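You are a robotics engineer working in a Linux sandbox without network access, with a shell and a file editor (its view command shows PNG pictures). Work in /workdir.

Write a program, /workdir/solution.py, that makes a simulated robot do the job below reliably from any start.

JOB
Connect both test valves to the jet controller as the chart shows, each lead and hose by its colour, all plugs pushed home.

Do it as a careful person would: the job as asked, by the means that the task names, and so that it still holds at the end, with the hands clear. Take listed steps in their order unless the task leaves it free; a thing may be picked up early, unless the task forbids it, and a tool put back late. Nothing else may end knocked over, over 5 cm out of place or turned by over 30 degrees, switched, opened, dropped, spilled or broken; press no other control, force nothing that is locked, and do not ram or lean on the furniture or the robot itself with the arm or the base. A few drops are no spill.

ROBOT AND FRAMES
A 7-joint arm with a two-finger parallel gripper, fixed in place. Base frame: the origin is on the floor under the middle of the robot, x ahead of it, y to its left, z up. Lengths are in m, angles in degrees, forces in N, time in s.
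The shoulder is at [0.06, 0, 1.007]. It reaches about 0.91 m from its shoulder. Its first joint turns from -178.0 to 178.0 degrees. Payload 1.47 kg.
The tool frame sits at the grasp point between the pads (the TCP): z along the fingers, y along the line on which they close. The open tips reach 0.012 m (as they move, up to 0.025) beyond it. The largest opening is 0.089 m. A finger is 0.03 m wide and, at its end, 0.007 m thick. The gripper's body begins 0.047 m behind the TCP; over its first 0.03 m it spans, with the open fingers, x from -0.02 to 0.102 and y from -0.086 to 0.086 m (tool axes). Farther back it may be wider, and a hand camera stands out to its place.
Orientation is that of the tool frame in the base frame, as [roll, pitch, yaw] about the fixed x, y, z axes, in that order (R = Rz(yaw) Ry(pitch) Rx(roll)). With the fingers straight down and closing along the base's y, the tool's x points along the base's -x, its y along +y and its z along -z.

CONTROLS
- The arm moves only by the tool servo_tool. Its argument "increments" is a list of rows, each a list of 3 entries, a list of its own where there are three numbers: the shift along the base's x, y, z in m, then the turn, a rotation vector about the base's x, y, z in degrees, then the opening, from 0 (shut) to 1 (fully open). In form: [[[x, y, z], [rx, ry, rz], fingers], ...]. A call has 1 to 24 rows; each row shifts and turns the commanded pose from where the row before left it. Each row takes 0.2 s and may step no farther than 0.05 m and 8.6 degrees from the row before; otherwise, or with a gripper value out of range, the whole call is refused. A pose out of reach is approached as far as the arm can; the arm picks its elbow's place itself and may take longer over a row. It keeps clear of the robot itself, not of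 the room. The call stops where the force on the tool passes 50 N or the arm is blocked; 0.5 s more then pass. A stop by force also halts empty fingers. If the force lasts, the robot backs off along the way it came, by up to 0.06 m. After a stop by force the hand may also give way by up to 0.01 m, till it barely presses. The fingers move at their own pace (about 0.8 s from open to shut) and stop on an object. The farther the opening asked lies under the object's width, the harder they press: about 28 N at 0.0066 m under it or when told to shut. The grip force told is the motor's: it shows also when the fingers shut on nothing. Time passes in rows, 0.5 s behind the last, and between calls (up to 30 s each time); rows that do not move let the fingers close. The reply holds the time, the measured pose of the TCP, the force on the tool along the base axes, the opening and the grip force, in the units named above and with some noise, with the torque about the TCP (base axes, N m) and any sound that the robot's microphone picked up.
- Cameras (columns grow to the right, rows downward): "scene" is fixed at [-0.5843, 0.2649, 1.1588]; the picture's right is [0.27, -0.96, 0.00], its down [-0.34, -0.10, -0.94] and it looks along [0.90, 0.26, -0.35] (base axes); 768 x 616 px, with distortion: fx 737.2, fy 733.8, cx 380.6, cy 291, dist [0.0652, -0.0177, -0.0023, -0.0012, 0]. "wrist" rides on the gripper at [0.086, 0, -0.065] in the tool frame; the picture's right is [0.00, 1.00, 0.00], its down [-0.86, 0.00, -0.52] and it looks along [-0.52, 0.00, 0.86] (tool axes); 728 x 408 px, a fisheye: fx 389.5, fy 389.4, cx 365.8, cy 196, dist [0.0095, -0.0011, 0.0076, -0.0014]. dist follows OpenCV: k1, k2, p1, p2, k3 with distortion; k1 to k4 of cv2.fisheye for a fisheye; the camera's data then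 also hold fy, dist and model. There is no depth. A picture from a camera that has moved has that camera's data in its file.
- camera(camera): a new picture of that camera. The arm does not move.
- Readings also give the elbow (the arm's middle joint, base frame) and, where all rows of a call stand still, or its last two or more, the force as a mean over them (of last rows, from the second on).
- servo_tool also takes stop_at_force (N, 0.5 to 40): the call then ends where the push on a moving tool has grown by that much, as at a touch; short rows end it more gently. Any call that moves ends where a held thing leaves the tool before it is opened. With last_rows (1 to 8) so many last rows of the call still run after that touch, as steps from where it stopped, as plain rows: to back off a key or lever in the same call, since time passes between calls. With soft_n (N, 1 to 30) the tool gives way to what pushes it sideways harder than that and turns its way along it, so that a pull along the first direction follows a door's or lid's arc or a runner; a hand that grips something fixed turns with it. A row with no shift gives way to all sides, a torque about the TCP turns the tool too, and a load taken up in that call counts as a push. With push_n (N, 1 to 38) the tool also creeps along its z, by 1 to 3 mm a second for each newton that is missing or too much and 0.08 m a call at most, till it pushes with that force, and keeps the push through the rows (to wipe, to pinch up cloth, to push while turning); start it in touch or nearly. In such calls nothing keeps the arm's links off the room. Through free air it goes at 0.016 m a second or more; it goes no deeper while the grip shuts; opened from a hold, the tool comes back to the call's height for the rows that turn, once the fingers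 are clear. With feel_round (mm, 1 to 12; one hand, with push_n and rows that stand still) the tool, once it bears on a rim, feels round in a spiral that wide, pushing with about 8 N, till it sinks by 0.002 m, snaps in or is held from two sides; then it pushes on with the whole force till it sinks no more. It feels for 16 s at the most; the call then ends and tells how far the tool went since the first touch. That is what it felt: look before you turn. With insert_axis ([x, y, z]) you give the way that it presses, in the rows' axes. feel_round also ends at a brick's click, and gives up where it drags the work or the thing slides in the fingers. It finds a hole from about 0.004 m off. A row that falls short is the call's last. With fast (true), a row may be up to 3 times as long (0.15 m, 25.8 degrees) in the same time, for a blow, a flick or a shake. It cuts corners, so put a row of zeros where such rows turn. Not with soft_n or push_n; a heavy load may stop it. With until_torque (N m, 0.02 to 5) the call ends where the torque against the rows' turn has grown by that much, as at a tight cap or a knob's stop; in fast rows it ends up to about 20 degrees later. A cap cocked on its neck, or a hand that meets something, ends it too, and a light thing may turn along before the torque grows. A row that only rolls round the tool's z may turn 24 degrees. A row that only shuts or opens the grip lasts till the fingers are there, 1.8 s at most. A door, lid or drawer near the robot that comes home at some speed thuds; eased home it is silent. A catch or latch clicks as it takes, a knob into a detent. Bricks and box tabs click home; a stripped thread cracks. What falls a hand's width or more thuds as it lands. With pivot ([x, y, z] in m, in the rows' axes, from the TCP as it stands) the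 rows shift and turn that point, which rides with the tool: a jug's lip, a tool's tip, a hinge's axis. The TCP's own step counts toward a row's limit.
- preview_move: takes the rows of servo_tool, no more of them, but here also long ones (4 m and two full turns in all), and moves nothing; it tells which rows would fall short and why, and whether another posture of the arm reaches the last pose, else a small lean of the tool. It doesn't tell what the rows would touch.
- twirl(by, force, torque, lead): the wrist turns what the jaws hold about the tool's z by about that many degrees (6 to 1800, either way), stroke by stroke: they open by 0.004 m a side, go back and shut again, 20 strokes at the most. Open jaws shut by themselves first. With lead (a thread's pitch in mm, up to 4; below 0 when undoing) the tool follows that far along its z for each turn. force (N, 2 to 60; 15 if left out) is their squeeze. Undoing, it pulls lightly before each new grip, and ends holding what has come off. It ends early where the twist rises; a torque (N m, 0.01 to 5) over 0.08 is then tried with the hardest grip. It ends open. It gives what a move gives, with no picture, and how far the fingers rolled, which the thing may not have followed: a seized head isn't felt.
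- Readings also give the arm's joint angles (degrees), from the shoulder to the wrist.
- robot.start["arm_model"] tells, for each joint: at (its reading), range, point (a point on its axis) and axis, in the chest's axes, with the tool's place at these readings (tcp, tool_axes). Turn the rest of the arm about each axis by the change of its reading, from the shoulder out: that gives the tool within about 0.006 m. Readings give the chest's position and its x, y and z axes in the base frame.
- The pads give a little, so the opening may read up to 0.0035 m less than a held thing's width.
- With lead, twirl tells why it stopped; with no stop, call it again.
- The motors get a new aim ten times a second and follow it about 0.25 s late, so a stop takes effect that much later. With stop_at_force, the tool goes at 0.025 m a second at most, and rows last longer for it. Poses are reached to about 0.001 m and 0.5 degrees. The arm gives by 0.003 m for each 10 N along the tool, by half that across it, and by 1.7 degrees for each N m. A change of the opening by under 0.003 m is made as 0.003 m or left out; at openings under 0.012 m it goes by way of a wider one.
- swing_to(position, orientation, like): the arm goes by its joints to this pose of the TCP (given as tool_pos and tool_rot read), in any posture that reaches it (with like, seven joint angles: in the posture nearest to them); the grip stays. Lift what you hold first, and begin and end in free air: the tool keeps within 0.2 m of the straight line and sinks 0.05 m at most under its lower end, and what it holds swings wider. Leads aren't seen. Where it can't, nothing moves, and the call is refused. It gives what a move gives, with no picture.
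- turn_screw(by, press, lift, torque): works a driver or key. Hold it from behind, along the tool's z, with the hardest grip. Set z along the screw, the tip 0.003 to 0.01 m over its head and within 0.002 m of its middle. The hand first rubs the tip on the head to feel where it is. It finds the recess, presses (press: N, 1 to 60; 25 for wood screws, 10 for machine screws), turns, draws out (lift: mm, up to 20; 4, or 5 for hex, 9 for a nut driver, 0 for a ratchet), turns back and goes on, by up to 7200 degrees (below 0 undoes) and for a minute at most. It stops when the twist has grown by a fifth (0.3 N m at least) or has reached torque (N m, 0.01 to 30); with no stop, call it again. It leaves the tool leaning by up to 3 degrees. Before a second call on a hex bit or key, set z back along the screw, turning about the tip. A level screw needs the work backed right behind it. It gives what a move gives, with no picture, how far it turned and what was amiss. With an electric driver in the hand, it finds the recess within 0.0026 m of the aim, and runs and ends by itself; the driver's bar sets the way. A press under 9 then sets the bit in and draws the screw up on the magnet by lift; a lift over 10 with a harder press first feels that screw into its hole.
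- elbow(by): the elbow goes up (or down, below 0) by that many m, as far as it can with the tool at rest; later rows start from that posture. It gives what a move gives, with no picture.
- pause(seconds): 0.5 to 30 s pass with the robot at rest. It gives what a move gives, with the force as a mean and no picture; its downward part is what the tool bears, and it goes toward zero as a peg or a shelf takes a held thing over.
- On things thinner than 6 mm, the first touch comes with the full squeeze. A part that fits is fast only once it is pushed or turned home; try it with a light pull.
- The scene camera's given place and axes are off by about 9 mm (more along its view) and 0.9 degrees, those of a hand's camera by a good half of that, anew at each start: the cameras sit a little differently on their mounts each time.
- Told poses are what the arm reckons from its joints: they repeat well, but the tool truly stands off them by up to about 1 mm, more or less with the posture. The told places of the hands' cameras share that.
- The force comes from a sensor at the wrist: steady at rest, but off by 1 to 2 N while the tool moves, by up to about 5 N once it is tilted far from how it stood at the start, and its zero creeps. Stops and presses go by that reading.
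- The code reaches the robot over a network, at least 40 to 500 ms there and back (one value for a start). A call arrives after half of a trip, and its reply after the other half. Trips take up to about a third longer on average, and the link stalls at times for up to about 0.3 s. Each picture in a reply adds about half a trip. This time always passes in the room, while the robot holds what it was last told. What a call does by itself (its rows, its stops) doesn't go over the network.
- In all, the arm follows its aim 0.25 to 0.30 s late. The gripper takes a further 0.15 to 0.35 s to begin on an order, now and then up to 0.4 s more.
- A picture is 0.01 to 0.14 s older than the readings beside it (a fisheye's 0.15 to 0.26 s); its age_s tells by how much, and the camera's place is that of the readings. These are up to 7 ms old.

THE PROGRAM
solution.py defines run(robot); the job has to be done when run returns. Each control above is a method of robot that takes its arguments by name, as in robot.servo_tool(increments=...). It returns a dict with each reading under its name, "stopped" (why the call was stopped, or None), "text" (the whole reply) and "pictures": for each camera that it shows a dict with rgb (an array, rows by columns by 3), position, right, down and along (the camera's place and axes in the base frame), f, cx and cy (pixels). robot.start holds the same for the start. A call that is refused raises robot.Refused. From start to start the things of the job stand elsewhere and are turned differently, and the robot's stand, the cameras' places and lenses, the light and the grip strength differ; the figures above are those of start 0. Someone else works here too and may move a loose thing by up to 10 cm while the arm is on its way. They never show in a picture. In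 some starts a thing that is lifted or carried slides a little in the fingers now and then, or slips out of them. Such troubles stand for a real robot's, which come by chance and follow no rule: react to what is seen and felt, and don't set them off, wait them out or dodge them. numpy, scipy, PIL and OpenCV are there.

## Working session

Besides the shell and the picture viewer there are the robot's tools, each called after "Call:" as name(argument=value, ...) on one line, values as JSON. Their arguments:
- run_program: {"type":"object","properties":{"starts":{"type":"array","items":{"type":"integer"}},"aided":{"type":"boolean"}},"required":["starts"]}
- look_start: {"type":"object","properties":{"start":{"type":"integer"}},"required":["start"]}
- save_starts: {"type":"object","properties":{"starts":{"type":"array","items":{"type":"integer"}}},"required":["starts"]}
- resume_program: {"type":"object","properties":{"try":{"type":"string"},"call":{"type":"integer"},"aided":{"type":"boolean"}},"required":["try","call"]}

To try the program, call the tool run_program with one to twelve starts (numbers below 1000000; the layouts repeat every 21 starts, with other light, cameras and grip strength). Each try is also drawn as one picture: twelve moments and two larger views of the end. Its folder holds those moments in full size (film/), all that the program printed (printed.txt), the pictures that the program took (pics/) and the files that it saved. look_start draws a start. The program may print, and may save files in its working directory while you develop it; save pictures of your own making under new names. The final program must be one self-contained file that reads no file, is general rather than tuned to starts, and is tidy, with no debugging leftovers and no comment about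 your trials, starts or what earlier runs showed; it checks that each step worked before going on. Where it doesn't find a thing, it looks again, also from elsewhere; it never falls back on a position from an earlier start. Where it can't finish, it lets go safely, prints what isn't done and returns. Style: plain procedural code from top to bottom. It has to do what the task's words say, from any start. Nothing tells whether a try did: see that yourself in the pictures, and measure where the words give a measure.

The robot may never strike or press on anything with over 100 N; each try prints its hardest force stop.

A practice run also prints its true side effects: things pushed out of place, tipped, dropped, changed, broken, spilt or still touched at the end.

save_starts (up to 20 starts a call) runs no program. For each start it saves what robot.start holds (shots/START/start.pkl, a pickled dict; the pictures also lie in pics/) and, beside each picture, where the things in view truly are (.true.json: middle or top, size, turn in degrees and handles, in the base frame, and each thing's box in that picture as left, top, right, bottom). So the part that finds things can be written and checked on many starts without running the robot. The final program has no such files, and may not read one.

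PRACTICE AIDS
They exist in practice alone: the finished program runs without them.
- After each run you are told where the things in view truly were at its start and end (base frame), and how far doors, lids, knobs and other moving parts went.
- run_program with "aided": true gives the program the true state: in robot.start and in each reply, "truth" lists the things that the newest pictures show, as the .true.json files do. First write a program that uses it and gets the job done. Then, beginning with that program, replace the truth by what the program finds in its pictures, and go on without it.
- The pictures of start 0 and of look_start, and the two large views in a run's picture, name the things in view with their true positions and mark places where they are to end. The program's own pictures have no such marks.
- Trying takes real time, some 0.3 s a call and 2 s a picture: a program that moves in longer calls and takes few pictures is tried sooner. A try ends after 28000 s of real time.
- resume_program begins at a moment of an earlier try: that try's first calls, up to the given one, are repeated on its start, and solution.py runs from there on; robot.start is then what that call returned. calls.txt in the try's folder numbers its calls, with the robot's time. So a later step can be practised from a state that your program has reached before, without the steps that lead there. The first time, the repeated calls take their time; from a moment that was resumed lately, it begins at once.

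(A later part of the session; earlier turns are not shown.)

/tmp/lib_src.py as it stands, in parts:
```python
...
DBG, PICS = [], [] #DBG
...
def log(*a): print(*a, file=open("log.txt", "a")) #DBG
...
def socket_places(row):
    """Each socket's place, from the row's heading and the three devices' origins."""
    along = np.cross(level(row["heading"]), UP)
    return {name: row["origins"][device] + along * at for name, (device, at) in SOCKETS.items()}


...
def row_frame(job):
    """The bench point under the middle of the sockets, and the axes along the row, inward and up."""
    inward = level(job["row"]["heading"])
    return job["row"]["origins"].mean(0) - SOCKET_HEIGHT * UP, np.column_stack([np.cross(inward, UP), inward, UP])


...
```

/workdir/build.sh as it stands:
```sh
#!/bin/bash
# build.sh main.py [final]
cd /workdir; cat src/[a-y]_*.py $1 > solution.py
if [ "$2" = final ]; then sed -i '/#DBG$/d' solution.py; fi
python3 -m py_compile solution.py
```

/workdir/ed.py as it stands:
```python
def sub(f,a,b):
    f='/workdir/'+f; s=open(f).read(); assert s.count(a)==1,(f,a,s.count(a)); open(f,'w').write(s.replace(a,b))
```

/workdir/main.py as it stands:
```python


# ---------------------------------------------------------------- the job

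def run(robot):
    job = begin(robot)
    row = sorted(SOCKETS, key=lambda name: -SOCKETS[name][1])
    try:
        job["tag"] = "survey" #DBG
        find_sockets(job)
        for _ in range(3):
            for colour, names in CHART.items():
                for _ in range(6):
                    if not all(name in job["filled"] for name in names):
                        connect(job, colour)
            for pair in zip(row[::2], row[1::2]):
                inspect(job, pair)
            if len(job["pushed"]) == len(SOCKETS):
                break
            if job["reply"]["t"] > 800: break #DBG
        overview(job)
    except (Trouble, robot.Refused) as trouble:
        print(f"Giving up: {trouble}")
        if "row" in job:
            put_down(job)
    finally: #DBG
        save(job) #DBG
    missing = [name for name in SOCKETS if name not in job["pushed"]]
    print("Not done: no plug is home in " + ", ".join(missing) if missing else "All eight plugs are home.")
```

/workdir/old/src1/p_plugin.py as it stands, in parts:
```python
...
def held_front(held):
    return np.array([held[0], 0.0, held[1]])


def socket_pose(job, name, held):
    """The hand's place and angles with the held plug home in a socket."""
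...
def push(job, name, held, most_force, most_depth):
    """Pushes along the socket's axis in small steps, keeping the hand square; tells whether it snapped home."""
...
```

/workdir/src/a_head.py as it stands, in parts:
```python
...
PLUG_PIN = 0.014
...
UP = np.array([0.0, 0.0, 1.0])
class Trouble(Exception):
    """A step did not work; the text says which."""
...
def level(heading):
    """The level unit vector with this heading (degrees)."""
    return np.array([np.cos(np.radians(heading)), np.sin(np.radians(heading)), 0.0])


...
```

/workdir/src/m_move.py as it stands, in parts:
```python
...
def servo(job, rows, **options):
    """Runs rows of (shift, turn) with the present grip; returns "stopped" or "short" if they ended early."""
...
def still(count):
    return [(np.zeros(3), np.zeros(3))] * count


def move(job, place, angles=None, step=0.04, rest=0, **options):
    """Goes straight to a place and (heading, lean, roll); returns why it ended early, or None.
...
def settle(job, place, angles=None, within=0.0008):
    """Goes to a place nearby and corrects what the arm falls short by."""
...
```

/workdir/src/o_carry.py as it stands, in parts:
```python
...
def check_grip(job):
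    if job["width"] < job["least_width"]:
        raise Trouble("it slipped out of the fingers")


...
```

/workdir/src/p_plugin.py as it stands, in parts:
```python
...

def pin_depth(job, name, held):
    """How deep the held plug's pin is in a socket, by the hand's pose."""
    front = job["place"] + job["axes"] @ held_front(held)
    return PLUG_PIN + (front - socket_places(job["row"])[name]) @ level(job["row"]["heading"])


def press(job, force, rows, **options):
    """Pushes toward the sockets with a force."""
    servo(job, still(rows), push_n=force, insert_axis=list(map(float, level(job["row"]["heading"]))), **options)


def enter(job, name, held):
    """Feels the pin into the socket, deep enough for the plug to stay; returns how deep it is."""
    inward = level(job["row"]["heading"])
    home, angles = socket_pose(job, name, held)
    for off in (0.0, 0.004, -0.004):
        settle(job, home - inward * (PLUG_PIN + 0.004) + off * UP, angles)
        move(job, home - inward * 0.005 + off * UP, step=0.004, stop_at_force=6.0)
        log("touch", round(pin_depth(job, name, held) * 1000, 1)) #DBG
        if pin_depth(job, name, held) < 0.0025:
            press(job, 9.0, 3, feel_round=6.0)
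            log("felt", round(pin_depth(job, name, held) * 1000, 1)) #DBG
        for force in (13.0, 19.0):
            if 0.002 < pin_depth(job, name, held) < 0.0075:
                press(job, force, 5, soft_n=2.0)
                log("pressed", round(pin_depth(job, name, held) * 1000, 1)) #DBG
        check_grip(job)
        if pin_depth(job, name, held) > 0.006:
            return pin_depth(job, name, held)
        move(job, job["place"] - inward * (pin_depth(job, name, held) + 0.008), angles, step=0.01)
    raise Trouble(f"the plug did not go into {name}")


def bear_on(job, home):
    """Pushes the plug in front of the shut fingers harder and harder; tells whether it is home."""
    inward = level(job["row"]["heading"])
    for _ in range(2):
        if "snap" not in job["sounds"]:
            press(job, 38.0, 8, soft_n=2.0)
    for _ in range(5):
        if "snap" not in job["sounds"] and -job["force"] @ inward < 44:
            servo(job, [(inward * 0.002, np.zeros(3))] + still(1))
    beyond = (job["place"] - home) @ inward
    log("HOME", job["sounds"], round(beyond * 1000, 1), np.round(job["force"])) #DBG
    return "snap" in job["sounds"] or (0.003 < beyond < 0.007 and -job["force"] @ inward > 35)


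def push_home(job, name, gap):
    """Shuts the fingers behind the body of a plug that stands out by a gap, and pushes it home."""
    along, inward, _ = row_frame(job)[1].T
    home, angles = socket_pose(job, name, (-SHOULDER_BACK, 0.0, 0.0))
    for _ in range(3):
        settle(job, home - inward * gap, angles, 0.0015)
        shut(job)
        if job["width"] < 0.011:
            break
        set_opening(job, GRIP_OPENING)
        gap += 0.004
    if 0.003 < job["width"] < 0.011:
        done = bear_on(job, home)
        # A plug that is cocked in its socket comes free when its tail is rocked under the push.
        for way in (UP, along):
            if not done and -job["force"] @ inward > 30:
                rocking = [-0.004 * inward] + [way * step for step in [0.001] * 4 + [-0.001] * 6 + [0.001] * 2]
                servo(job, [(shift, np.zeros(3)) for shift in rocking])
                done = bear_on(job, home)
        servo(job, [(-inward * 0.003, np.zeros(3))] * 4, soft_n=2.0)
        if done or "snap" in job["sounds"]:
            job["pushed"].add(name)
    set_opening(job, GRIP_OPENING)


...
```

```bash
cd /workdir && cat src/e_plug.py src/d_room.py src/d_sarm.py src/a_zdbg.py src/a_zdbh.py; grep -n "" runs/020_start30/calls.txt | sed -n 100,120p
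```

```text
# ---------------------------------------------------------------- finding plugs and cables

def ramp(value, zero, one):
    return np.clip((value - zero) / (one - zero), 0, 1)


def with_maps(job, view, gain=1.0):
    """The view with maps of how much each pixel looks like each cable's colour; NaN where it is hidden."""
    image = cv2.GaussianBlur(view["image"], (0, 0), 0.7)
    red, green, blue = np.moveaxis(np.log(image + 0.05), -1, 0)
    bright = image.max(2)
    size = int(0.035 * view["focal"][0] / (view["place"][2] - row_frame(job)[0][2]))
    ground = cv2.morphologyEx(image.min(2), cv2.MORPH_CLOSE, np.ones((size, size), np.uint8))
    yellowish = ramp(red - green, -0.3, -0.1) * ramp(red - green, 0.42, 0.26)
    maps = {"yellow": ramp(gain * (green - blue), 0.35, 0.8) * yellowish,
            "green": ramp(gain * (green - np.maximum(red, blue)), 0.10, 0.35),
            "blue": ramp(gain * (blue - green), 0.20, 0.40) * ramp(bright, 0.2, 0.4)}
    maps["black"] = ramp(bright / (ground + 0.01), 0.66, 0.42) * ramp(sum(maps.values()), 0.8, 0.2) * ramp(ground, 0.4, 0.55)
    hidden = hidden_mask(job, view)
    return dict(view, maps={colour: np.where(hidden, np.nan, value).astype(np.float32) for colour, value in maps.items()})


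def read_map(view, colour, points):
    """A colour's map at a 2-D array of points; NaN where the view does not show them."""
    uv = project(view, points).astype(np.float32)
    return cv2.remap(view["maps"][colour], uv[..., 0], uv[..., 1], cv2.INTER_LINEAR,
                     borderMode=cv2.BORDER_CONSTANT, borderValue=np.nan)


def plug_pattern():
    """Test points on and around a plug: along, across, toward the camera, weight, whether black."""
    parts = [(1.0, False, np.arange(-29, -8, 2.5), 7.0, (-60, -30, 0, 30, 60)),        # body
             (-0.8, False, np.arange(-29, 0, 2.5), 8.3, (-90, 90)),                    # beside it
             (-0.35, False, (-6.3, -5, -3.7), 7.0, (-40, 0, 40)),                      # metal band
             (0.1, False, (-1.2,), 7.0, (-40, 0, 40)),                                 # front rim
             (-0.25, False, (2.0, 4.5), 5.5, (-90, 90)),                               # beside the pin
             (0.4, True, (-32, -34, -36.5), 3.2, (-40, 0, 40)),                        # boot
             (-0.3, False, (-32.5, -36), 6.5, (-90, 90)),                              # beside the boot
             (0.2, False, (-40, -43), 2.2, (0,))]                                      # cable
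    return np.array([(s / 1000, radius / 1000 * np.sin(angle), radius / 1000 * np.cos(angle),
                      weight / len(along) / len(around), black)
                     for weight, black, along, radius, around in parts for s in along for angle in np.radians(around)])


PATTERN = plug_pattern()


def plug_axis(pose):
    """The way a plug points; its pose is x, y, z, heading and rise (degrees)."""
    heading, rise = np.radians(pose[..., 3]), np.radians(pose[..., 4])
    return np.stack([np.cos(heading) * np.cos(rise), np.sin(heading) * np.cos(rise), np.sin(rise)], -1)


def plug_scores(views, colour, poses):
    """How well a plug of this colour at each of the poses explains the views: 1 at best."""
    axis, total = plug_axis(poses), 0.0
    for view in views:
        across = unit(np.cross(axis, view["place"] - poses[:, :3]))
        points = poses[:, None, :3] + PATTERN[:, :3] @ np.stack([axis, across, np.cross(across, axis)], 1)
        seen = np.where(PATTERN[:, 4] > 0, read_map(view, "black", points), read_map(view, colour, points))
        total += np.nan_to_num(seen, nan=0.25) @ PATTERN[:, 3]
    return total / len(views) / np.maximum(PATTERN[:, 3], 0).sum()


def refine_plug(views, colour, pose, free):
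    """Climbs to the best pose nearby; with free, the plug need not lie flat. Returns (score, pose)."""
    ways = np.array(list(itertools.product(*([(0, -1, 1)] * 3 + [(0, -1, 1) if free else (0,)] * 2))))
    for step in (0.003, 0.0015, 0.0007, 0.0003):
        for _ in range(12):
            poses = pose + step * np.column_stack([
                np.outer(ways[:, 0], level(pose[3])) + np.outer(ways[:, 1], level(pose[3] + 90)) + np.outer(ways[:, 3], UP),
                ways[:, 2] * 2500, ways[:, 4] * 2500])
            poses[:, :3] += (plug_axis(poses) - plug_axis(pose)) * PLUG_BODY / 2
            scores = plug_scores(views, colour, poses)
            if scores.max() <= scores[0] + 1e-4:
                break
            pose = poses[np.argmax(scores)]
    return scores.max(), pose


def bench_grid(job, middle, half, step):
    """A level grid of points at a lying plug's height, square to the row."""
    origin, frame = row_frame(job)
    along, inward = (np.arange(-size, size + 1e-9, step) for size in half)
    grid = middle + along[:, None, None] * frame[:, 0] + inward[None, :, None] * frame[:, 1]
    grid[..., 2] = origin[2] + PLUG_RADIUS
    return grid


def find_plugs(job, view, colour, middle, half):
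    """The loose plugs of a colour in a patch of the bench: a list of (score, pose), the best first."""
    step = 0.0015
    grid = bench_grid(job, middle, half, step)
    thick = cv2.GaussianBlur(np.nan_to_num(read_map(view, colour, grid)), (0, 0), 0.005 / step)
    peaks = np.argwhere((thick > 0.45) & (thick == ndimage.maximum_filter(thick, 9)))
    found = []
    for row, column in sorted(peaks, key=lambda peak: -thick[tuple(peak)])[:10]:
        poses = np.array([(*(grid[row, column] + level(heading) * ahead), heading, 0.0)
                          for heading in range(0, 360, 12) for ahead in np.arange(0.009, 0.028, 0.003)])
        found.append(refine_plug([view], colour, poses[np.argmax(plug_scores([view], colour, poses))], False))
    kept = []
    for score, pose in sorted(found, key=lambda one: -one[0]):
        if score > 0.3 and all(np.linalg.norm(plug_middle(pose) - plug_middle(other)) > 0.012 for _, other in kept):
            kept.append((score, pose))
    return kept


def plug_middle(pose):
    return pose[:3] - plug_axis(pose) * PLUG_BODY / 2


def band_shift(view, colour, front, axis, way, reach):
    """How far along a way a plug sits from where it is thought to be, by its metal band; None if none is seen."""
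    across = unit(np.cross(axis, view["place"] - front))
    angles = np.radians(np.arange(-36, 37, 6))[:, None]
    arc = front + PLUG_RADIUS * (np.sin(angles) * across + np.cos(angles) * np.cross(across, axis))
    shifts = np.arange(-reach, reach, 0.0002)

    def tone(at):
        return np.nan_to_num(np.log(sample(view, arc + at * axis + shifts[:, None, None] * way) + 0.05)) @ TONES[colour]

    def unlike(*places):
        tones = np.array([tone(at) for at in places])
        change = ramp(tones - body, 0.05, 0.6) if colour == "black" else ramp(tones / np.maximum(body, 0.3), 0.9, 0.2)
        return change.mean((0, 2))

    body = np.median([tone(at) for at in (-0.011, -0.014, -0.017)], axis=0)
    strength = unlike(-0.0067, -0.005, -0.0033) - 0.8 * unlike(-0.0085, -0.010, -0.013) - 0.4 * unlike(-0.0015)
    best = (strength > strength.max() - 0.05) & (np.abs(shifts - shifts[np.argmax(strength)]) < 0.002)
    DBG.append(strength.max()) #DBG
    return shifts[best].mean() if strength.max() > 0.15 else None


def plug_seen(view, colour, front, axis):
    """Tells whether a plug of a colour sticks in a socket, home or not, by its body and its boot."""
    across = unit(np.cross(axis, view["place"] - front))

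    def strip(first, last, half):
        along, side = np.linspace(first, last, 7)[:, None, None], np.linspace(-half, half, 7)[:, None]
        return np.nan_to_num(sample(view, front + along * axis + side * across), nan=1.0)

    body, boot = strip(-0.026, -0.021, 0.004), strip(-0.040, -0.035, 0.002)
    dark = np.median(boot.max(2).min(1)) < 0.4
    DBG.append((np.median(np.log(body + 0.05) @ TONES[colour]), np.median(boot.max(2).min(1)))) #DBG
    return dark if colour == "black" else np.median(np.log(body + 0.05) @ TONES[colour]) > 0.45


def crowding(view, colours, points):
    """The part of each row of points that cables cover or the view does not show."""
    return np.minimum(sum(np.nan_to_num(read_map(view, colour, points), nan=1.0) for colour in colours), 1).mean(1)


def find_cable(job, view, colour, middle, half):
    """Where a cable runs straight in a patch of the bench: its points, their headings and the crowding beside them."""
    grid = bench_grid(job, middle, half, 0.002) - 0.003 * UP
    points = grid[read_map(view, colour, grid) > 0.6][:20000]
    if not len(points):
        return points, np.zeros(0), np.zeros(0)
    ways, steps = np.arange(0, 180, 6), np.linspace(-0.015, 0.015, 7)
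    lines = np.array([np.nan_to_num(read_map(view, colour, points[:, None] + np.outer(steps, level(way)))).mean(1)
                      for way in ways])
    votes = np.maximum(lines - lines.max(0) + 0.1, 0).T @ np.exp(2j * np.radians(ways))
    headings = np.degrees(np.angle(votes)) / 2
    along = np.column_stack([np.cos(np.radians(headings)), np.sin(np.radians(headings)), 0 * headings])
    beside = [points + along * step + np.cross(UP, along) * side
              for step in steps for side in (-0.018, -0.014, -0.010, -0.006, 0.006, 0.010, 0.014, 0.018)]
    straight = lines.max(0) > 0.7
    return points[straight], headings[straight], crowding(view, CHART, np.stack(beside, 1))[straight]


# ---------------------------------------------------------------- the shapes of the hand and the equipment

def finger_tip(width):
    """How far the fingertips reach beyond the TCP at this opening."""
    return np.sqrt(0.055 ** 2 - (width / 2 - 0.009) ** 2) - 0.0304


def hand_blocks(width):
    """The hand as blocks in the tool frame: fingers, their joints, knuckles, body, camera and motor."""
    tip, half = finger_tip(width), width / 2
    swing = np.arcsin((half - 0.009) / 0.055) + np.radians(29)
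    side = [((-0.015, 0.015), (half, half + 0.007), (tip - 0.022, tip)),
            ((-0.016, 0.016), (half, half + 0.015), (tip - 0.050, tip - 0.022)),
            ((-0.016, 0.016), (half, half + 0.034), (tip - 0.072, tip - 0.050)),
            ((-0.012, 0.012), (0.02, 0.035 + 0.054 * np.sin(swing)), (-0.10, 0.054 * np.cos(swing) - 0.091)),
            ((-0.022, 0.022), (0.0, 0.050), (-0.12, -0.047))]
    mirrored = [(x, (-y[1], -y[0]), z) for x, y, z in side]
    return np.array(side + mirrored + [((0.02, 0.102), (-0.025, 0.025), (-0.12, -0.047)),
                                       ((-0.06, 0.0), (-0.02, 0.02), (-0.13, -0.08))])


def block_points(block, count=2):
    """A grid of points through a block; with a count of two, its corners."""
    return np.array(list(itertools.product(*(np.linspace(low, high, count) for low, high in block))))


def row_frame(job):
    """The bench point under the middle of the sockets, and the axes along the row, inward and up."""
    inward = level(job["row"]["heading"])
    return job["row"]["origins"].mean(0) - SOCKET_HEIGHT * UP, np.column_stack([np.cross(inward, UP), inward, UP])


def equipment_blocks(job):
    """The devices, and the plugs that stick in them, as blocks in the row's frame."""
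    origin, axes = row_frame(job)
    blocks = []
    for (at, shapes), middle in zip(DEVICES, job["row"]["origins"]):
        shift = (middle - origin) @ axes * (1, 1, 0) + (at, 0, 0)
        blocks += [np.array(shape) + shift[:, None] for shape in shapes]
    for name in job["filled"]:
        place = (socket_places(job["row"])[name] - origin) @ axes
        blocks.append(place[:, None] + np.array([(-0.008, 0.008), (-0.042, 0.0), (-0.008, 0.008)]))
    return np.array(blocks)


def clearance(job, place, axes, width):
    """The least distance between the hand at this pose and the equipment."""
    origin, frame = row_frame(job)
    points = np.concatenate([block_points(block, 5) for block in hand_blocks(width)])
    points = ((place + points @ axes.T - origin) @ frame)[:, None]
    blocks = equipment_blocks(job)
    outside = np.maximum(blocks[..., 0] - points, points - blocks[..., 1])
    return (np.linalg.norm(np.maximum(outside, 0), axis=2) + np.minimum(outside.max(2), 0)).min()


def hidden_mask(job, view):
    """The pixels that show the hand or the equipment."""
    origin, frame = row_frame(job)
    shapes = [origin + block_points(block, 4) @ frame.T for block in equipment_blocks(job)]
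    place, axes, width = view["hand"]
    shapes += [place + block_points(block, 4) @ axes.T for block in hand_blocks(width)[[0, 1, 2, 5, 6, 7]]]
    mask = np.zeros(view["image"].shape[:2], np.uint8)
    for points in shapes:
        points = points[(points - view["place"]) @ view["axes"][:, 2] > 0.01]
        if len(points):
            cv2.fillConvexPoly(mask, cv2.convexHull(project(view, points).round().astype(np.int32)), 1)
    return cv2.dilate(mask, np.ones((5, 5), np.uint8)) > 0


# ---------------------------------------------------------------- what the arm can reach

def bearing(place):
    """The heading from the shoulder to a place."""
    return np.degrees(np.arctan2(*(place - SHOULDER)[1::-1]))


def wrist_heading(place, heading):
    """The heading, plus or minus full turns, that lies within the wrist's range at this place."""
    middle = bearing(place) + 168
    return middle + wrap(heading - middle)


def arm_fits(place, angles, swivel, spare):
    """Tells whether the arm, its elbow swivelled to the right, takes a pose within its ranges and clear of the mast."""
    axes = hand_axes(*angles)
    down, outward = axes[:, 2], level(bearing(place))
    for _ in range(6):
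        wrist = place - down * WRIST_LENGTH - outward * WRIST_OFFSET
        span, line = np.linalg.norm(wrist - SHOULDER), unit(wrist - SHOULDER)
        hinge = turn(line, swivel) @ level(bearing(wrist) + 90)
        opening = np.arccos(np.clip((UPPER_ARM ** 2 + span ** 2 - FOREARM ** 2) / (2 * UPPER_ARM * span), -1, 1))
        elbow = SHOULDER + turn(hinge, -np.degrees(opening)) @ line * UPPER_ARM
        forearm = turn(hinge, FOREARM_BEND) @ unit(wrist - elbow)
        outward = unit(forearm - down * (forearm @ down))
        outward *= np.sign(outward @ np.cross(down, hinge) + 1e-9)
    last_joint = bearing(wrist) + 180 - angles[0]
    last_joint += wrap(np.degrees(np.arctan2(-outward @ axes[:, 1], outward @ axes[:, 0])) - last_joint)
    to_mast = np.linalg.norm(np.linspace(elbow, wrist, 12)[:, :2] - MAST, axis=1)
    return (0.30 < span < 0.632 - spare and abs(last_joint) < 171
            and to_mast[0] > 0.125 + spare / 2 and to_mast.min() > 0.115 + 0.001 * swivel + spare / 2)


def reachable(place, angles, spare=0.0):
    return any(arm_fits(place, angles, swivel, spare) for swivel in ((0, 10, 20) if bearing(place) > 95 else (0,)))


def tilt_to_reach(place, angles):
    """The angles nearest to the given ones with which the arm reaches a place with room to spare."""
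    for more in TILTS:
        if reachable(place, np.add(angles, (0, *more)), 0.012):
            return np.add(angles, (0, *more))
    raise Trouble("a place is out of reach")
import pickle #DBG
DBG, PICS = [], [] #DBG
KNOWN = {'stopped', 'text', 't', 'tool_pos', 'tool_rot', 'ft_force', 'wrist_torque', 'grip_width', 'gripper_force', 'joint angles', 'elbow', "joints allow a turn about the tool's z of", 'chest position', 'chest axes', 'truth', 'pictures', 'arm_model'} #DBG
def log(*a): print(*a, file=open("log.txt", "a")) #DBG
def true_poses(job, colour): #DBG
    T = job.get("truth") or []; out = []; cab = [t for t in T if colour in t["name"] and "plug" not in t["name"]] #DBG
    for t in T: #DBG
        if "plug" in t["name"] and colour in t["name"]: out.append(t) #DBG
    return out #DBG
def truth_error(job, colour, pose): #DBG
    T = true_poses(job, colour) #DBG
    if not T: return None #DBG
    c = pose[:3] - plug_axis(pose) * 0.012; t = min(T, key=lambda t: np.linalg.norm(c - t["centre"])); d = c - t["centre"] #DBG
    return "err(al,ac,z)", np.round(np.array([d @ level(pose[3]), d @ level(pose[3] + 90), d[2]]) * 1000, 1).tolist(), "yaw", round(float(wrap(2 * (pose[3] - t["yaw"] + 90)) / 2), 1), "tilt", t["tilt"], round(float(pose[4]), 1) #DBG
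def truth_held(job): #DBG
    T = [t for t in job.get("truth") or [] if "plug" in t["name"]] #DBG
    if not T: return None #DBG
    t = min(T, key=lambda t: np.linalg.norm(job["place"] - t["centre"])) #DBG
    return np.round(((t["centre"] - job["place"]) @ job["axes"] - (0.012, 0, 0)) * 1000, 1).tolist(), t["tilt"] #DBG
def save(job): #DBG
    for p in PICS: #DBG
        if isinstance(p["rgb"], np.ndarray): p["rgb"] = cv2.imencode(".jpg", p["rgb"], [1, 98])[1].tobytes() #DBG
    pickle.dump((PICS, {k: v for k, v in job.items() if k != "robot"}), open("pics.pkl", "wb")) #DBG
def film(job, tag=""): #DBG
    r = job["robot"].camera(camera="scene"); origin, frame = row_frame(job) #DBG
    T = [(t["name"].split()[0][:3], np.round((np.array(t["centre"]) - origin) @ frame * 1000).astype(int).tolist()) for t in r.get("truth") or [] if "plug" in t["name"]] #DBG
    log("FILM", tag, np.round((job["place"] - origin) @ frame * 1000).astype(int).tolist(), " ".join(f"{n}{c}".replace(" ", "") for n, c in T if c[2] < 44 or c[2] > 47)) #DBG
100:100 166.4 s servo_tool
101:101 166.5 s camera
102:102 168.6 s servo_tool
103:103 170.2 s servo_tool
104:104 172.1 s servo_tool
105:105 173.7 s servo_tool
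106:106 174.8 s servo_tool
107:107 176.0 s servo_tool
108:108 176.9 s servo_tool
109:109 178.1 s servo_tool
110:110 178.2 s camera
111:111 179.1 s servo_tool
112:112 180.4 s servo_tool
113:113 189.6 s servo_tool
114:114 191.2 s servo_tool
115:115 192.8 s servo_tool
116:116 193.8 s servo_tool
117:117 194.6 s servo_tool
118:118 195.4 s servo_tool
119:119 196.7 s servo_tool
120:120 206.2 s servo_tool
```

Call:
resume_program(try="020_start30", call=110, aided=true)

```text
start 30: the program ran to its end; ended at 203 s after 18 calls; force stops 0; side effects: none; picture: runs/021_start30/film.png
truly, at the start (base frame, m): blue air hose middle [0.076, 0.493, 0.743]; blue hose plug middle [-0.165, 0.544, 0.747], turned 72.0 degrees; blue hose plug middle [0.313, 0.435, 0.747], turned -96.0 degrees; black trigger lead middle [0.141, 0.461, 0.744]; black plug middle [-0.083, 0.461, 0.747], turned 71.0 degrees; black plug middle [0.367, 0.468, 0.747], turned -99.0 degrees; green air hose middle [0.137, 0.533, 0.743]; green hose plug middle [-0.074, 0.547, 0.747], turned 81.0 degrees; green hose plug middle [0.349, 0.526, 0.747], turned -93.0 degrees; yellow trigger lead middle [0.178, 0.587, 0.743]; yellow plug middle [-0.015, 0.59, 0.747], turned 89.0 degrees; yellow plug middle [0.373, 0.581, 0.747], turned 90.0 degrees
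truly, at the end (base frame, m): blue air hose middle [0.035, 0.548, 0.743]; blue hose plug middle [-0.2, 0.544, 0.747], turned 107.0 degrees; blue hose plug middle [0.258, 0.455, 0.747], turned 60.0 degrees; black trigger lead middle [0.142, 0.468, 0.744]; black plug middle [-0.083, 0.46, 0.747], turned 76.0 degrees; black plug middle [0.367, 0.469, 0.747], turned -101.0 degrees; green air hose middle [0.301, 0.511, 0.767]; green hose plug middle [0.377, 0.623, 0.785], turned 14.0 degrees; green hose plug middle [0.222, 0.617, 0.784], turned -173.0 degrees; yellow trigger lead middle [0.177, 0.585, 0.743]; yellow plug middle [-0.017, 0.591, 0.747], turned -94.0 degrees; yellow plug middle [0.372, 0.58, 0.747], turned 89.0 degrees
start depth -11.7 true [0.223, 0.597, 0.783] 84 hand [0.2235, 0.5875, 0.8037] [-179.9, 0.0, -90.1] [-0.1, -0.1, -0.1] [0.02, -0.01, -0.01] 0.0141 178.2  
touch depth -0.2 true [0.223, 0.609, 0.783] 83 hand [0.2234, 0.5992, 0.8039] [180.0, -0.4, -90.1] [0.0, 0.1, 0.1] [-0.01, 0.0, -0.01] 0.0141 180.5  stopped in row 4: the force on the tool 
felt depth 4.5 true [0.223, 0.613, 0.788] 83 hand [0.2248, 0.6044, 0.8089] [177.0, -2.0, -89.3] [-0.1, -0.8, 0.4] [0.03, -0.02, -0.02] 0.0141 193.6  stopped in row 3: it sank and bears agai
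p13 depth 4.9 true [0.223, 0.614, 0.788] 82 hand [0.2248, 0.6051, 0.8091] [176.8, -2.8, -89.3] [-0.7, -11.6, 2.5] [-0.14, 0.01, 0.02] 0.0141 195.3  
rock4 depth 6.4 true [0.223, 0.615, 0.787] 86 hand [0.2247, 0.6054, 0.8071] [176.9, 0.7, -89.0] [-0.9, -14.5, 2.5] [-0.08, -0.01, -0.04] 0.0141 196.7  
rock4 depth 7.9 true [0.223, 0.617, 0.785] 90 hand [0.2248, 0.6056, 0.8049] [176.8, 4.6, -89.2] [-0.4, -11.7, 0.8] [-0.18, -0.03, 0.01] 0.0141 198.0  
rock3 depth 8.4 true [0.222, 0.617, 0.784] 92 hand [0.2247, 0.6052, 0.8031] [176.7, 7.5, -89.3] [-0.9, -15.7, 3.2] [-0.23, 0.01, 0.01] 0.0141 199.3  
p19 depth 8.4 true [0.222, 0.617, 0.784] 92 hand [0.2246, 0.6053, 0.8033] [176.7, 7.2, -89.4] [-0.2, -18.0, 1.6] [-0.28, 0.0, -0.01] 0.0141 201.0  
open depth 8.3 true [0.222, 0.617, 0.784] 92 hand [0.2246, 0.6053, 0.8034] [176.7, 7.1, -89.5] [-0.2, -0.2, 0.3] [0.02, -0.02, -0.01] 0.0225 203.1
```

```bash
cd /workdir && cat sm.py; sed -n '/in hand/,+14p' runs/020_start30/log.txt | cut -c1-190 | head -50
```

```text
import sys,re,glob
# short summary per run
for d in sys.argv[1:]:
    t=0; out=[]; lay=None; home=[]
    for l in open(d+'/log.txt'):
        l=l.replace('np.float64','').replace('array','')
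        if l.startswith('  '): t=float(l.split()[0]); continue
        if l.startswith('CONNECT'): col=l.split()[1]; out.append(f"\n {t:.0f} {col[:3]}>{''.join(l.split()[2:])}")
        elif l.startswith('LAY'):
            lay=[round(float(x)*1000) for x in re.findall(r'-?\d*\.\d*',l)[:2]]; out.append(f"lay{lay}")
        elif l.startswith('FILM top'):
            m=[x for x in l.split() if x.startswith(col[:3]+'[')]; out.append('top'+''.join(x[3:] for x in m if int(x.split(',')[2][:-1])<200))
        elif l.startswith('FOUND'):
            m=re.findall(r'\(([\d.]+), \[(-?[\d.]+), (-?[\d.]+), .*?\], (-?\d+)\)',l); out.append('F'+''.join(f"({a},{float(b)*1000:.0f},{float(c)*1000:.0f},{h})" for a,b,c,h in m[:2] if float(a)>.45))
        elif l.startswith('plan None'): out.append('NOPLAN')
        elif l.startswith('grasp'): out.append('g'+re.sub(r'\s+',' ',l[6:].strip()).replace('.',' ',3).replace(' depth ','d').replace('  ',' '))
        elif l.startswith('in hand'): out.append('ih'+l.split()[2])
        elif l.startswith('touch'): out.append('t'+l.split()[1])
        elif l.startswith('felt'): out.append('f'+l.split()[1])
        elif l.startswith('pressed'): out.append('p'+l.split()[1])
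        elif l.startswith('HOME'): out.append('H '+re.sub(r'\s+',' ',l[4:].strip()))
        elif l.startswith('gap'):
            w=l.split()
            if w[-2]!='True' or w[-1]=='None' or abs(float(w[-1]))>1.5: out.append('GAP:'+''.join(w[1:-2])+':'+w[-2][0]+w[-1])
        elif l.startswith(('TROUBLE','SNAG','PINCH','SWING')): out.append(re.sub(r'\s+',' ',l.strip())[:70])
    print(d,' '.join(out),f'\n end {t:.0f}')
in hand -0.5 [-20.8  22.    0. ] ([-21.3, 0.7, 22.6], 93)
   74.9 [0.3789, 0.5945, 0.8071] [180.0, -0.1, -90.1] [-0.1, 0.0, -0.3] [0.0, -0.01, -0.01] 0.0137 28.0 [53.9, 51.9, 12.8, 67.3, -11.4, 62.1, 157.5]  {}
   75.7 [0.3784, 0.5958, 0.8059] [180.0, -0.1, -90.1] [0.0, -0.1, -0.2] [0.01, 0.01, -0.01] 0.0137 27.9 [54.1, 52.2, 12.7, 67.0, -11.5, 62.1, 157.6]  {}
   76.5 [0.3782, 0.5956, 0.8067] [180.0, -0.1, -90.1] [0.0, -0.2, -0.2] [0.03, 0.01, -0.02] 0.0137 28.0 [54.1, 52.1, 12.8, 67.0, -11.4, 62.2, 157.6]  {}
   78.0 [0.3779, 0.6026, 0.8053] [179.7, 0.3, -90.1] [0.1, -0.4, -1.9] [-0.01, 0.0, -0.01] 0.0137 28.3 [54.5, 53.6, 12.7, 64.5, -11.1, 62.9, 157.4] stopped in row 4: the force on the tool ch
touch 3.4
   79.8 [0.3779, 0.6064, 0.8058] [179.8, -0.7, -89.9] [-1.2, -9.7, 1.0] [-0.22, -0.02, 0.05] 0.0137 27.3 [55.5, 55.6, 12.3, 60.7, -11.3, 65.5, 157.3]  {'mean force': [-1.82, -9.0, 0.59]}
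pressed 6.9
   81.4 [0.378, 0.6076, 0.8063] [179.8, -1.2, -90.0] [-1.7, -18.0, 2.5] [-0.37, 0.05, 0.05] 0.0137 28.2 [55.9, 56.5, 12.1, 58.8, -11.3, 66.9, 157.4]  {'mean force': [-2.45, -17.34, 2.44]}
pressed 7.9
   83.2 [0.3779, 0.6077, 0.8065] [179.8, -1.3, -90.0] [0.0, -0.1, -0.1] [0.01, -0.01, 0.0] 0.0216 0.1 [56.0, 56.5, 12.0, 58.8, -11.3, 67.1, 157.4]  {'mean force': [0.06, -0.22, -0.33]}
   84.2 [0.3759, 0.5879, 0.7869] [179.9, 1.1, -90.0] [0.0, -0.2, -0.1] [0.03, 0.0, 0.0] 0.0216 0.0 [53.2, 50.8, 12.5, 72.9, -10.9, 56.5, 157.1]  {}
   85.0 [0.378, 0.5798, 0.7848] [179.8, 0.2, -89.9] [-0.3, -0.2, -0.1] [0.02, -0.03, -0.01] 0.0216 0.0 [52.9, 50.3, 12.3, 73.9, -10.9, 56.9, 156.8]  {}
   86.4 [0.378, 0.5799, 0.7849] [179.8, 0.2, -90.0] [-0.2, 0.2, -0.2] [0.0, -0.01, -0.01] 0.0063 27.8 [52.9, 50.3, 12.3, 73.9, -10.9, 56.9, 156.8]  {'mean force': [-0.17, 0.07, -0.16]}
   88.6 [0.3785, 0.5834, 0.7833] [180.0, -1.7, -90.6] [-2.0, -34.4, 1.3] [0.03, -0.01, 0.01] 0.0071 28.2 [54.6, 52.7, 11.1, 69.3, -11.1, 60.5, 157.8]  {'mean force': [-4.11, -28.61, 4.25]}
in hand 0.5 [-21.   19.7   0.2] ([-23.1, 1.3, 21.6], 88)
   119.4 [0.2236, 0.5958, 0.8043] [179.6, 0.0, -90.1] [-0.1, 0.2, -0.3] [-0.02, -0.02, -0.01] 0.0141 27.9 [67.5, 39.3, 8.9, 89.1, -6.7, 52.2, 168.6]  {}
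   120.7 [0.2234, 0.5985, 0.8034] [-179.9, -0.3, -90.3] [-0.1, -0.4, -0.2] [0.01, 0.0, 0.0] 0.0141 27.5 [68.1, 40.0, 8.5, 88.0, -7.1, 52.8, 169.3] stopped in row 4: the force on the tool cha
touch -1.1
   137.9 [0.2226, 0.6048, 0.8088] [-177.5, -3.3, -89.0] [-3.9, -6.3, -10.9] [-0.43, 0.05, 0.04] 0.0141 27.7 [71.2, 42.3, 6.5, 82.5, -9.0, 58.3, 170.0]  {'mean force': [0.16, -7.69, -0.23], '
felt 4.2
   139.5 [0.2224, 0.6057, 0.8085] [-177.2, -2.7, -89.2] [-2.3, -11.5, -1.8] [-0.28, 0.07, 0.03] 0.0141 27.7 [71.3, 42.0, 6.3, 83.1, -9.1, 57.3, 170.3]  {'mean force': [-3.39, -13.1, -2.94]}
pressed 5.3
   141.1 [0.2223, 0.6058, 0.8086] [-177.2, -2.9, -89.3] [-2.0, -18.0, 0.8] [-0.27, 0.04, 0.01] 0.0141 27.7 [71.5, 42.2, 6.2, 82.7, -9.1, 57.7, 170.4]  {'mean force': [-2.62, -18.14, 0.72]}
pressed 5.3
   142.1 [0.2223, 0.6035, 0.8088] [-179.6, 1.2, -90.4] [4.2, 11.7, -12.8] [-0.05, -0.12, -0.16] 0.0141 28.5 [69.0, 39.1, 7.6, 88.7, -6.3, 51.3, 169.1]  {}
   142.9 [0.2226, 0.6, 0.8136] [-179.9, 1.0, -89.7] [2.3, 14.4, -7.7] [0.34, -0.06, -0.13] 0.0132 27.7 [68.5, 38.2, 7.9, 89.4, -6.0, 51.7, 168.1]  {}
   144.5 [0.2237, 0.5885, 0.8079] [179.8, -1.5, -89.8] [-0.2, -0.1, 0.0] [0.01, -0.02, -0.01] 0.0128 27.9 [68.4, 38.6, 7.7, 89.3, -6.1, 54.0, 168.0]  {}
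   145.3 [0.224, 0.5942, 0.8073] [179.8, -0.3, -90.2] [-0.9, -3.6, 1.1] [-0.02, -0.03, 0.01] 0.0128 27.6 [68.5, 38.9, 7.7, 89.1, -5.9, 52.8, 168.3]  {}
   146.4 [0.224, 0.5943, 0.8076] [179.9, -0.3, -90.3] [-0.2, -1.5, 0.3] [0.05, 0.0, 0.0] 0.0128 28.2 [68.6, 38.8, 7.6, 89.1, -5.9, 52.8, 168.4] stopped in row 2: the force on the tool change
in hand 0.3 [-21.2  19.7   0.1] ([-21.6, 0.5, 20.8], 84)
   179.1 [0.2239, 0.5953, 0.8041] [-179.9, 0.0, -90.1] [-0.1, -0.1, 0.0] [0.02, 0.0, -0.02] 0.0141 27.8 [68.7, 39.1, 7.4, 89.3, -6.0, 51.9, 168.3]  {}
   180.4 [0.224, 0.5992, 0.804] [-180.0, -0.4, -90.2] [-0.1, 0.0, 0.0] [0.0, -0.01, 0.0] 0.0141 28.1 [69.0, 40.1, 7.3, 87.6, -6.0, 53.1, 168.5] stopped in row 4: the force on the tool change
touch -0.1
   189.6 [0.2241, 0.6039, 0.8085] [178.7, -1.0, -89.4] [-0.2, -0.9, 0.3] [0.04, 0.0, -0.02] 0.0141 28.2 [68.7, 41.3, 7.6, 84.6, -4.9, 55.8, 166.7] stopped in row 3: it sank and bears again, 
felt 4.3
   191.2 [0.2239, 0.6048, 0.8088] [178.6, -1.7, -89.4] [-0.1, -7.9, 0.6] [-0.15, 0.02, 0.02] 0.0141 27.5 [69.0, 42.0, 7.5, 83.2, -4.9, 57.2, 166.8]  {'mean force': [-1.19, -10.45, 3.0]}
pressed 5.0
   192.8 [0.2238, 0.6051, 0.809] [178.5, -2.4, -89.4] [-0.7, -18.6, 2.7] [-0.23, 0.06, 0.04] 0.0141 27.8 [69.2, 42.7, 7.4, 81.8, -4.9, 58.6, 166.8]  {'mean force': [-1.25, -17.28, 3.2]}
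pressed 5.0
   193.8 [0.2222, 0.5997, 0.8111] [-179.9, 1.0, -89.7] [0.6, -1.0, -2.7] [-0.08, -0.05, -0.04] 0.0141 27.7 [69.2, 38.4, 7.1, 89.4, -5.4, 51.4, 167.8]  {}
   194.6 [0.2233, 0.5965, 0.8102] [179.9, 0.3, -90.2] [-0.3, 0.0, -0.1] [0.01, -0.03, -0.01] 0.0141 28.3 [69.1, 38.5, 7.0, 89.3, -5.2, 52.3, 168.0]  {}
   195.4 [0.2234, 0.5949, 0.8085] [-179.9, -0.1, -90.2] [0.0, -0.1, 0.2] [0.02, 0.0, -0.01] 0.0141 28.4 [69.3, 38.6, 6.7, 89.4, -5.5, 52.4, 168.2]  {}
   196.7 [0.2241, 0.5996, 0.808] [-179.9, -0.5, -90.0] [-0.1, -0.5, 0.0] [0.03, 0.01, 0.0] 0.0141 27.5 [69.6, 39.8, 6.7, 87.4, -5.5, 53.6, 168.1] stopped in row 4: the force on the tool chan
touch 0.2
in hand -0.5 [-21.6  17.1   0.1] ([-21.6, 1.0, 17.1], 86)
   268.6 [0.2239, 0.5944, 0.8013] [179.9, -0.2, -90.1] [0.0, -0.1, 0.0] [0.02, 0.0, -0.01] 0.0141 27.3 [69.2, 39.3, 6.8, 89.4, -5.4, 51.8, 167.9]  {}
   269.9 [0.2244, 0.5991, 0.8015] [179.9, -0.2, -90.1] [-0.2, -0.9, 0.4] [0.0, -0.02, -0.02] 0.0141 28.1 [69.4, 40.1, 6.7, 88.0, -5.4, 52.4, 168.0] stopped in row 4: the force on the tool ch
touch 0.3
   280.0 [0.2242, 0.6039, 0.8041] [178.6, -0.9, -88.7] [-0.1, -1.1, 0.7] [0.01, -0.01, -0.02] 0.0141 27.8 [69.1, 41.6, 7.1, 84.8, -4.4, 55.2, 165.7] stopped in row 3: it sank and bears again
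```

```bash
cd /workdir && cat > t25.py <<'E'
import re,glob,sys,pickle,numpy as np
from scipy.spatial.transform import Rotation as R
for d in sorted(glob.glob('runs/01[6-9]_*')+glob.glob('runs/020_*')):
    try: L=open(d+'/log.txt').read().split('\n')
    except: continue
    last=None; cur=None; name=None
    for l in L:
        l=l.replace('np.float64','')
        if l.startswith('  '):
            n=re.findall(r'-?\d+\.?\d*(?:e-?\d+)?',l); last=np.array(list(map(float,n[:16]))); continue
        if l.startswith('CONNECT'):
            name=''.join(l.split()[1:]);
            if cur: print(cur); cur=None
        if l.startswith('in hand'):
            n=re.findall(r'-?\d+\.?\d*',l.replace('None','99')); n=list(map(float,n))
            held=np.array([n[1],0,n[2]])/1000
            cur=f"{d[5:]} {name[:3]}{name[-5:]} r{n[3]:.0f} tilt{n[7]-90:+.0f} ez{n[6]-n[2]:+.1f} ex{n[4]-n[1]:+.1f}|"
        if cur and l.startswith(('touch','felt','pressed')):
            A=R.from_euler('xyz',last[4:7],degrees=True).as_matrix(); f=last[1:4]+A@(held+(-0.009,0,0))
            cur+=f" {l[0]}{l.split()[1]}({(f[2]-0.785)*1000:+.1f})"
        if cur and l.startswith('HOME'): cur+=' H'+('s' if 'snap' in l else '-')
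    if cur: print(cur)
E
python3 t25.py | awk '{print}' | sort -k4,4 | awk -F'tilt' '{split($2,a," "); print a[1]+0, $0}' | sort -n | cut -d' ' -f2- | cut -c1-150 | awk 'NR<=32 || NR%5==0 || /H-/' 
```

```text
016_start3 blaTRIG2 r0 tilt-14 ez-0.7 ex+0.1| t2.9(-1.0) p3.2(-3.1) p3.2(-3.4) t4.2(+4.3) p5.6(+5.3) p6.7(+5.2)
020_start25 bluEAAIR r0 tilt-8 ez+1.3 ex+1.2| t0.0(-1.0) f5.1(+3.3) p5.1(+3.3) p5.1(+3.1) t1.3(+4.4) f4.0(+5.3) p4.2(+5.3) p4.3(+5.3) t0.1(-5.0) f0.2(
016_start3 blaTRIG2 r-0 tilt-7 ez-0.6 ex+8.6| t6.5(+5.1) p11.1(+1.2)
020_start21 bluEAAIR r-3 tilt-7 ez-1.4 ex+1.2| t1.8(+0.6) f6.3(+3.6) p6.5(+3.6) p6.5(+3.3) H- Hs
020_start30 grenAIR2 r0 tilt-6 ez+1.1 ex-0.4| t-0.1(-0.9) f4.3(+3.3) p5.0(+3.2) p5.0(+3.1) t0.2(+3.0) f3.5(+6.1) p3.6(+6.1) p3.8(+6.0) t-0.1(-4.8) f0.
016_start3 blaTRIG2 r-11 tilt-5 ez-2.3 ex+1.6| t3.9(+3.5) p7.2(+3.4) p7.3(+3.5)
020_start30 grenAIR2 r-0 tilt-5 ez+0.4 ex-0.9| t-0.3(-0.0) f5.0(+2.5) p5.1(+2.5) p5.1(+2.5) t0.2(+3.5) f3.6(+6.6) p3.5(+6.5) p3.9(+6.5) t0.2(-4.5) f0.
020_start30 grenAIR2 r0 tilt-5 ez+0.1 ex-0.2| t0.3(-0.4) f4.9(+2.1) p5.8(+1.8) p5.8(+1.8) t0.3(+2.8) f3.9(+4.9) p4.1(+5.1) p4.2(+5.0) t-0.0(-4.6) f0.2
020_start30 grenAIR2 r0 tilt-4 ez+0.0 ex+0.0| t0.3(-0.7) f4.8(+1.5) p5.2(+1.7) p5.5(+1.6) t4.1(+3.4) p5.2(+3.2) p5.2(+3.1) t0.3(-4.5) f0.3(+1.7)
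016_start12 blaBTRIG r0 tilt-3 ez-0.2 ex+0.1| t7.2(-0.1) p7.2(-0.4) p7.2(-0.5) Hs
016_start8 greEBAIR r-18 tilt-3 ez-2.9 ex+0.7| t0.5(+1.9) f8.7(+3.1) Hs
020_start25 greEBAIR r0 tilt-3 ez-0.4 ex-1.0| t1.0(-2.0) f10.1(-1.2) Hs
016_start8 grenAIR2 r0 tilt-2 ez+1.9 ex-0.2| t0.6(+1.1) f7.4(+2.8) p7.4(+2.6) p7.6(+2.1) Hs
020_start30 grenAIR2 r0 tilt-2 ez+1.9 ex-2.1| t-1.1(-1.5) f4.2(+2.4) p5.3(+2.4) p5.3(+2.4) t-5.3(+2.7) f-0.9(+3.7)
019_start24 grenAIR2 r0 tilt-1 ez-0.8 ex-0.6| t3.0(+0.0) p7.4(-0.3) p8.4(-0.2) Hs
020_start25 bluEAAIR r0 tilt-1 ez+1.0 ex+0.8| t6.6(+0.7) p8.9(+0.7) Hs
020_start30 yelATRIG r-0 tilt-1 ez-0.8 ex+0.0| t8.1(+0.1) Hs
020_start32 grenAIR2 r0 tilt-1 ez+0.4 ex+0.7| t4.4(+0.6) p8.1(+0.3) Hs
016_start12 blaTRIG2 r0 tilt+0 ez+0.4 ex-0.9| t4.5(+0.4) p7.9(+0.4) Hs
016_start12 bluEAAIR r0 tilt+0 ez+1.2 ex+0.7| t5.8(+0.2) p9.1(+0.3) Hs
016_start12 blueAIR1 r-0 tilt+0 ez-0.6 ex-1.6| t3.7(+0.0) p8.1(-0.2) Hs
016_start12 greEBAIR r-0 tilt+0 ez+0.7 ex-0.2| t1.3(+0.1) f9.6(+0.3) Hs
016_start12 grenAIR2 r0 tilt+0 ez+0.5 ex-1.0| t2.6(-0.0) p8.2(-0.1) Hs
016_start12 yelATRIG r-0 tilt+0 ez+1.2 ex-0.3| t5.0(+0.1) p9.2(+0.2) Hs
016_start12 yelTRIG1 r-0 tilt+0 ez+0.9 ex-1.2| t7.4(+0.5) p11.7(+0.2) Hs
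016_start3 blaBTRIG r0 tilt+0 ez+1.8 ex+1.9| t7.5(+1.8) Hs
016_start3 bluEAAIR r0 tilt+0 ez+1.3 ex+1.7| t4.7(+1.7) p9.1(+1.8) Hs
016_start3 grenAIR2 r-0 tilt+0 ez+2.5 ex+1.1| t4.0(+2.3) p5.6(+2.1) p9.8(+2.3) Hs
016_start3 yelTRIG1 r-6 tilt+0 ez+0.4 ex+0.3| t6.7(+2.9) p10.0(+2.9) Hs
016_start7 blaBTRIG r0 tilt+0 ez-1.0 ex-0.2| t5.7(-1.2) p9.1(-1.1) Hs
016_start7 greEBAIR r-0 tilt+0 ez-1.1 ex-0.4| t2.4(-1.2) f7.6(-1.2) Hs
016_start7 grenAIR2 r0 tilt+0 ez-0.1 ex+0.5| t5.6(-1.2) p9.3(-1.3) Hs
016_start8 bluEAAIR r0 tilt+0 ez+1.1 ex+1.1| t3.8(+0.2) p8.2(+0.5) H- H-
019_start22 blaTRIG2 r0 tilt+0 ez+0.1 ex+0.8| t7.9(+0.4) Hs
019_start22 yelTRIG1 r0 tilt+0 ez-0.3 ex+0.2| t7.4(+0.0) p11.7(+0.1) Hs
019_start24 greEBAIR r-0 tilt+0 ez+1.9 ex+0.9| t4.7(-0.3) p7.8(-0.7) Hs
019_start28 grenAIR2 r-0 tilt+0 ez+0.0 ex+0.3| t6.6(+0.1) p10.0(+0.1) Hs
019_start35 blueAIR1 r-0 tilt+0 ez+1.1 ex-0.2| t2.6(+0.8) p8.2(+0.7) Hs
020_start21 blaTRIG2 r0 tilt+0 ez+1.3 ex+0.9| t7.7(+1.0) Hs
020_start21 yelTRIG1 r0 tilt+0 ez+1.5 ex+0.3| t7.6(+1.0) Hs
020_start25 blaTRIG2 r-0 tilt+0 ez+0.4 ex+0.8| t6.4(+0.6) p9.7(+0.7) Hs
020_start25 yelATRIG r0 tilt+0 ez+1.3 ex+0.6| t6.3(+0.7) p6.5(+0.6) p7.5(+0.4) H-
020_start25 yelTRIG1 r0 tilt+0 ez+1.7 ex+1.2| t7.4(+0.6) p9.8(+0.8) Hs
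020_start27 blaTRIG2 r-0 tilt+0 ez+0.4 ex+0.6| t8.0(+0.5) Hs
020_start27 yelTRIG1 r0 tilt+0 ez+0.6 ex+1.3| t7.8(+0.4) Hs
020_start31 blaBTRIG r0 tilt+0 ez+2.4 ex+0.9| t8.1(+2.1) Hs
020_start31 yelATRIG r0 tilt+0 ez+1.8 ex+1.1| t7.5(+1.7) p10.9(+2.0) Hs
020_start32 greEBAIR r0 tilt+0 ez+0.3 ex+0.7| t2.8(+0.2) p4.6(+0.1) p8.4(+0.2) H- Hs
020_start21 blaBTRIG r0 tilt+1 ez+2.1 ex+2.0| t8.0(+0.5) Hs
016_start8 blaTRIG2 r-0 tilt+2 ez+1.0 ex+0.1| t-1.5(+3.1) f6.8(+0.2) p8.2(-0.1) Hs
020_start26 blueAIR1 r-0 tilt+2 ez+0.8 ex+0.9| t3.3(-0.9) p7.1(-0.7) p8.4(-0.8) Hs
020_start23 yelTRIG1 r6 tilt+3 ez-0.4 ex+1.0| t0.5(-1.6) f8.2(-4.2) Hs
020_start23 blueAIR1 r-0 tilt+5 ez-1.7 ex-1.4| t2.9(-3.3) p5.6(-3.8) p6.9(-3.5) H- Hs
019_start22 grenAIR2 r0 tilt+6 ez-2.5 ex+0.8| t3.1(-2.4) p7.4(-5.5) p8.1(-5.3) H-
020_start30 blueAIR1 r0 tilt+8 ez-2.1 ex-0.4| t4.7(-4.5) p6.3(-4.3) p6.5(-4.2) H- H- H-
```

```bash
cd /workdir && cp -r src old/src4 && cat > /tmp/e.py <<'E'
import sys; sys.path.insert(0,'/workdir')
from ed import sub
s=open('src/p_plugin.py').read()
a=s.index('def pin_depth'); b=s.index('def bear_on')
new='''def pin_depth(job, name, held):
    """How deep the held plug's pin is in a socket, by the hand's pose."""
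    front = job["place"] + job["axes"] @ held_front(held)
    return PLUG_PIN + (front - socket_places(job["row"])[name]) @ level(job["row"]["heading"])


def press(job, force, rows, **options):
    """Pushes toward the sockets with a force."""
    servo(job, still(rows), push_n=force, insert_axis=list(map(float, level(job["row"]["heading"]))), **options)


def tip_plug(job, name, degrees):
    """Tips the held plug's nose up about a socket's mouth, while pushing it in."""
    along, inward, _ = row_frame(job)[1].T
    count = int(np.ceil(abs(degrees) / 2))
    servo(job, [(np.zeros(3), along * degrees / count)] * count + still(1), push_n=14.0, insert_axis=list(map(float, inward)),
          pivot=list(map(float, socket_places(job["row"])[name] - job["place"])))


def work_in(job, name, held):
    """Works a pin that has found its hole in, as far as it goes with a moderate push."""
    if pin_depth(job, name, held) < 0.0075:
        press(job, 13.0, 5, soft_n=2.0)
        log("pressed", round(pin_depth(job, name, held) * 1000, 1)) #DBG
    # The height at which the hand found the hole tells how far the plug's nose droops in the fingers.
    mouth = job["place"] + job["axes"] @ (held_front(held) - (0.009, 0, 0))
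    droop = np.clip((mouth[2] - socket_places(job["row"])[name][2] - 0.0003) / 0.0005, -7, 7)
    if abs(droop) > (2.5 if pin_depth(job, name, held) < 0.0075 else 5):
        tip_plug(job, name, droop)
        log("tipped", round(droop, 1), round(pin_depth(job, name, held) * 1000, 1)) #DBG
    if pin_depth(job, name, held) < 0.0075:
        press(job, 19.0, 5, soft_n=2.0)
        log("pressed", round(pin_depth(job, name, held) * 1000, 1)) #DBG
    for degrees in (4, -8, -4):
        if pin_depth(job, name, held) < 0.0062:
            tip_plug(job, name, degrees if droop > 0 else -degrees)
            log("tipped", degrees if droop > 0 else -degrees, round(pin_depth(job, name, held) * 1000, 1)) #DBG


def enter(job, name, held):
    """Feels the pin into the socket, deep enough for the plug to stay; returns how deep it is."""
    inward = level(job["row"]["heading"])
    home, angles = socket_pose(job, name, held)
    for off in (0.0, 0.004, -0.004):
        settle(job, home - inward * (PLUG_PIN + 0.004) + off * UP, angles)
        move(job, home - inward * 0.005 + off * UP, step=0.004, stop_at_force=6.0)
        log("touch", round(pin_depth(job, name, held) * 1000, 1)) #DBG
        if pin_depth(job, name, held) < 0.0025:
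            press(job, 9.0, 3, feel_round=6.0)
            log("felt", round(pin_depth(job, name, held) * 1000, 1)) #DBG
        if pin_depth(job, name, held) > 0.002:
            work_in(job, name, held)
        check_grip(job)
        if pin_depth(job, name, held) > 0.006:
            return pin_depth(job, name, held)
        servo(job, [(-inward * (pin_depth(job, name, held) + 0.008) / 5, np.zeros(3))] * 5, soft_n=2.0)
    raise Trouble(f"the plug did not go into {name}")


'''
open('src/p_plugin.py','w').write(s[:a]+new+s[b:])
sub('src/p_plugin.py','[0.001] * 4 + [-0.001] * 6 + [0.001] * 2','[0.001] * 6 + [-0.001] * 8 + [0.001] * 2')
sub('sm.py',"        elif l.startswith('HOME')","        elif l.startswith('tipped'): out.append('T'+l.split()[1]+':'+l.split()[2])\n        elif l.startswith('HOME')")
E
python3 /tmp/e.py && ./build.sh main.py && python3 -c "import solution"
```

```text
(no output)
```

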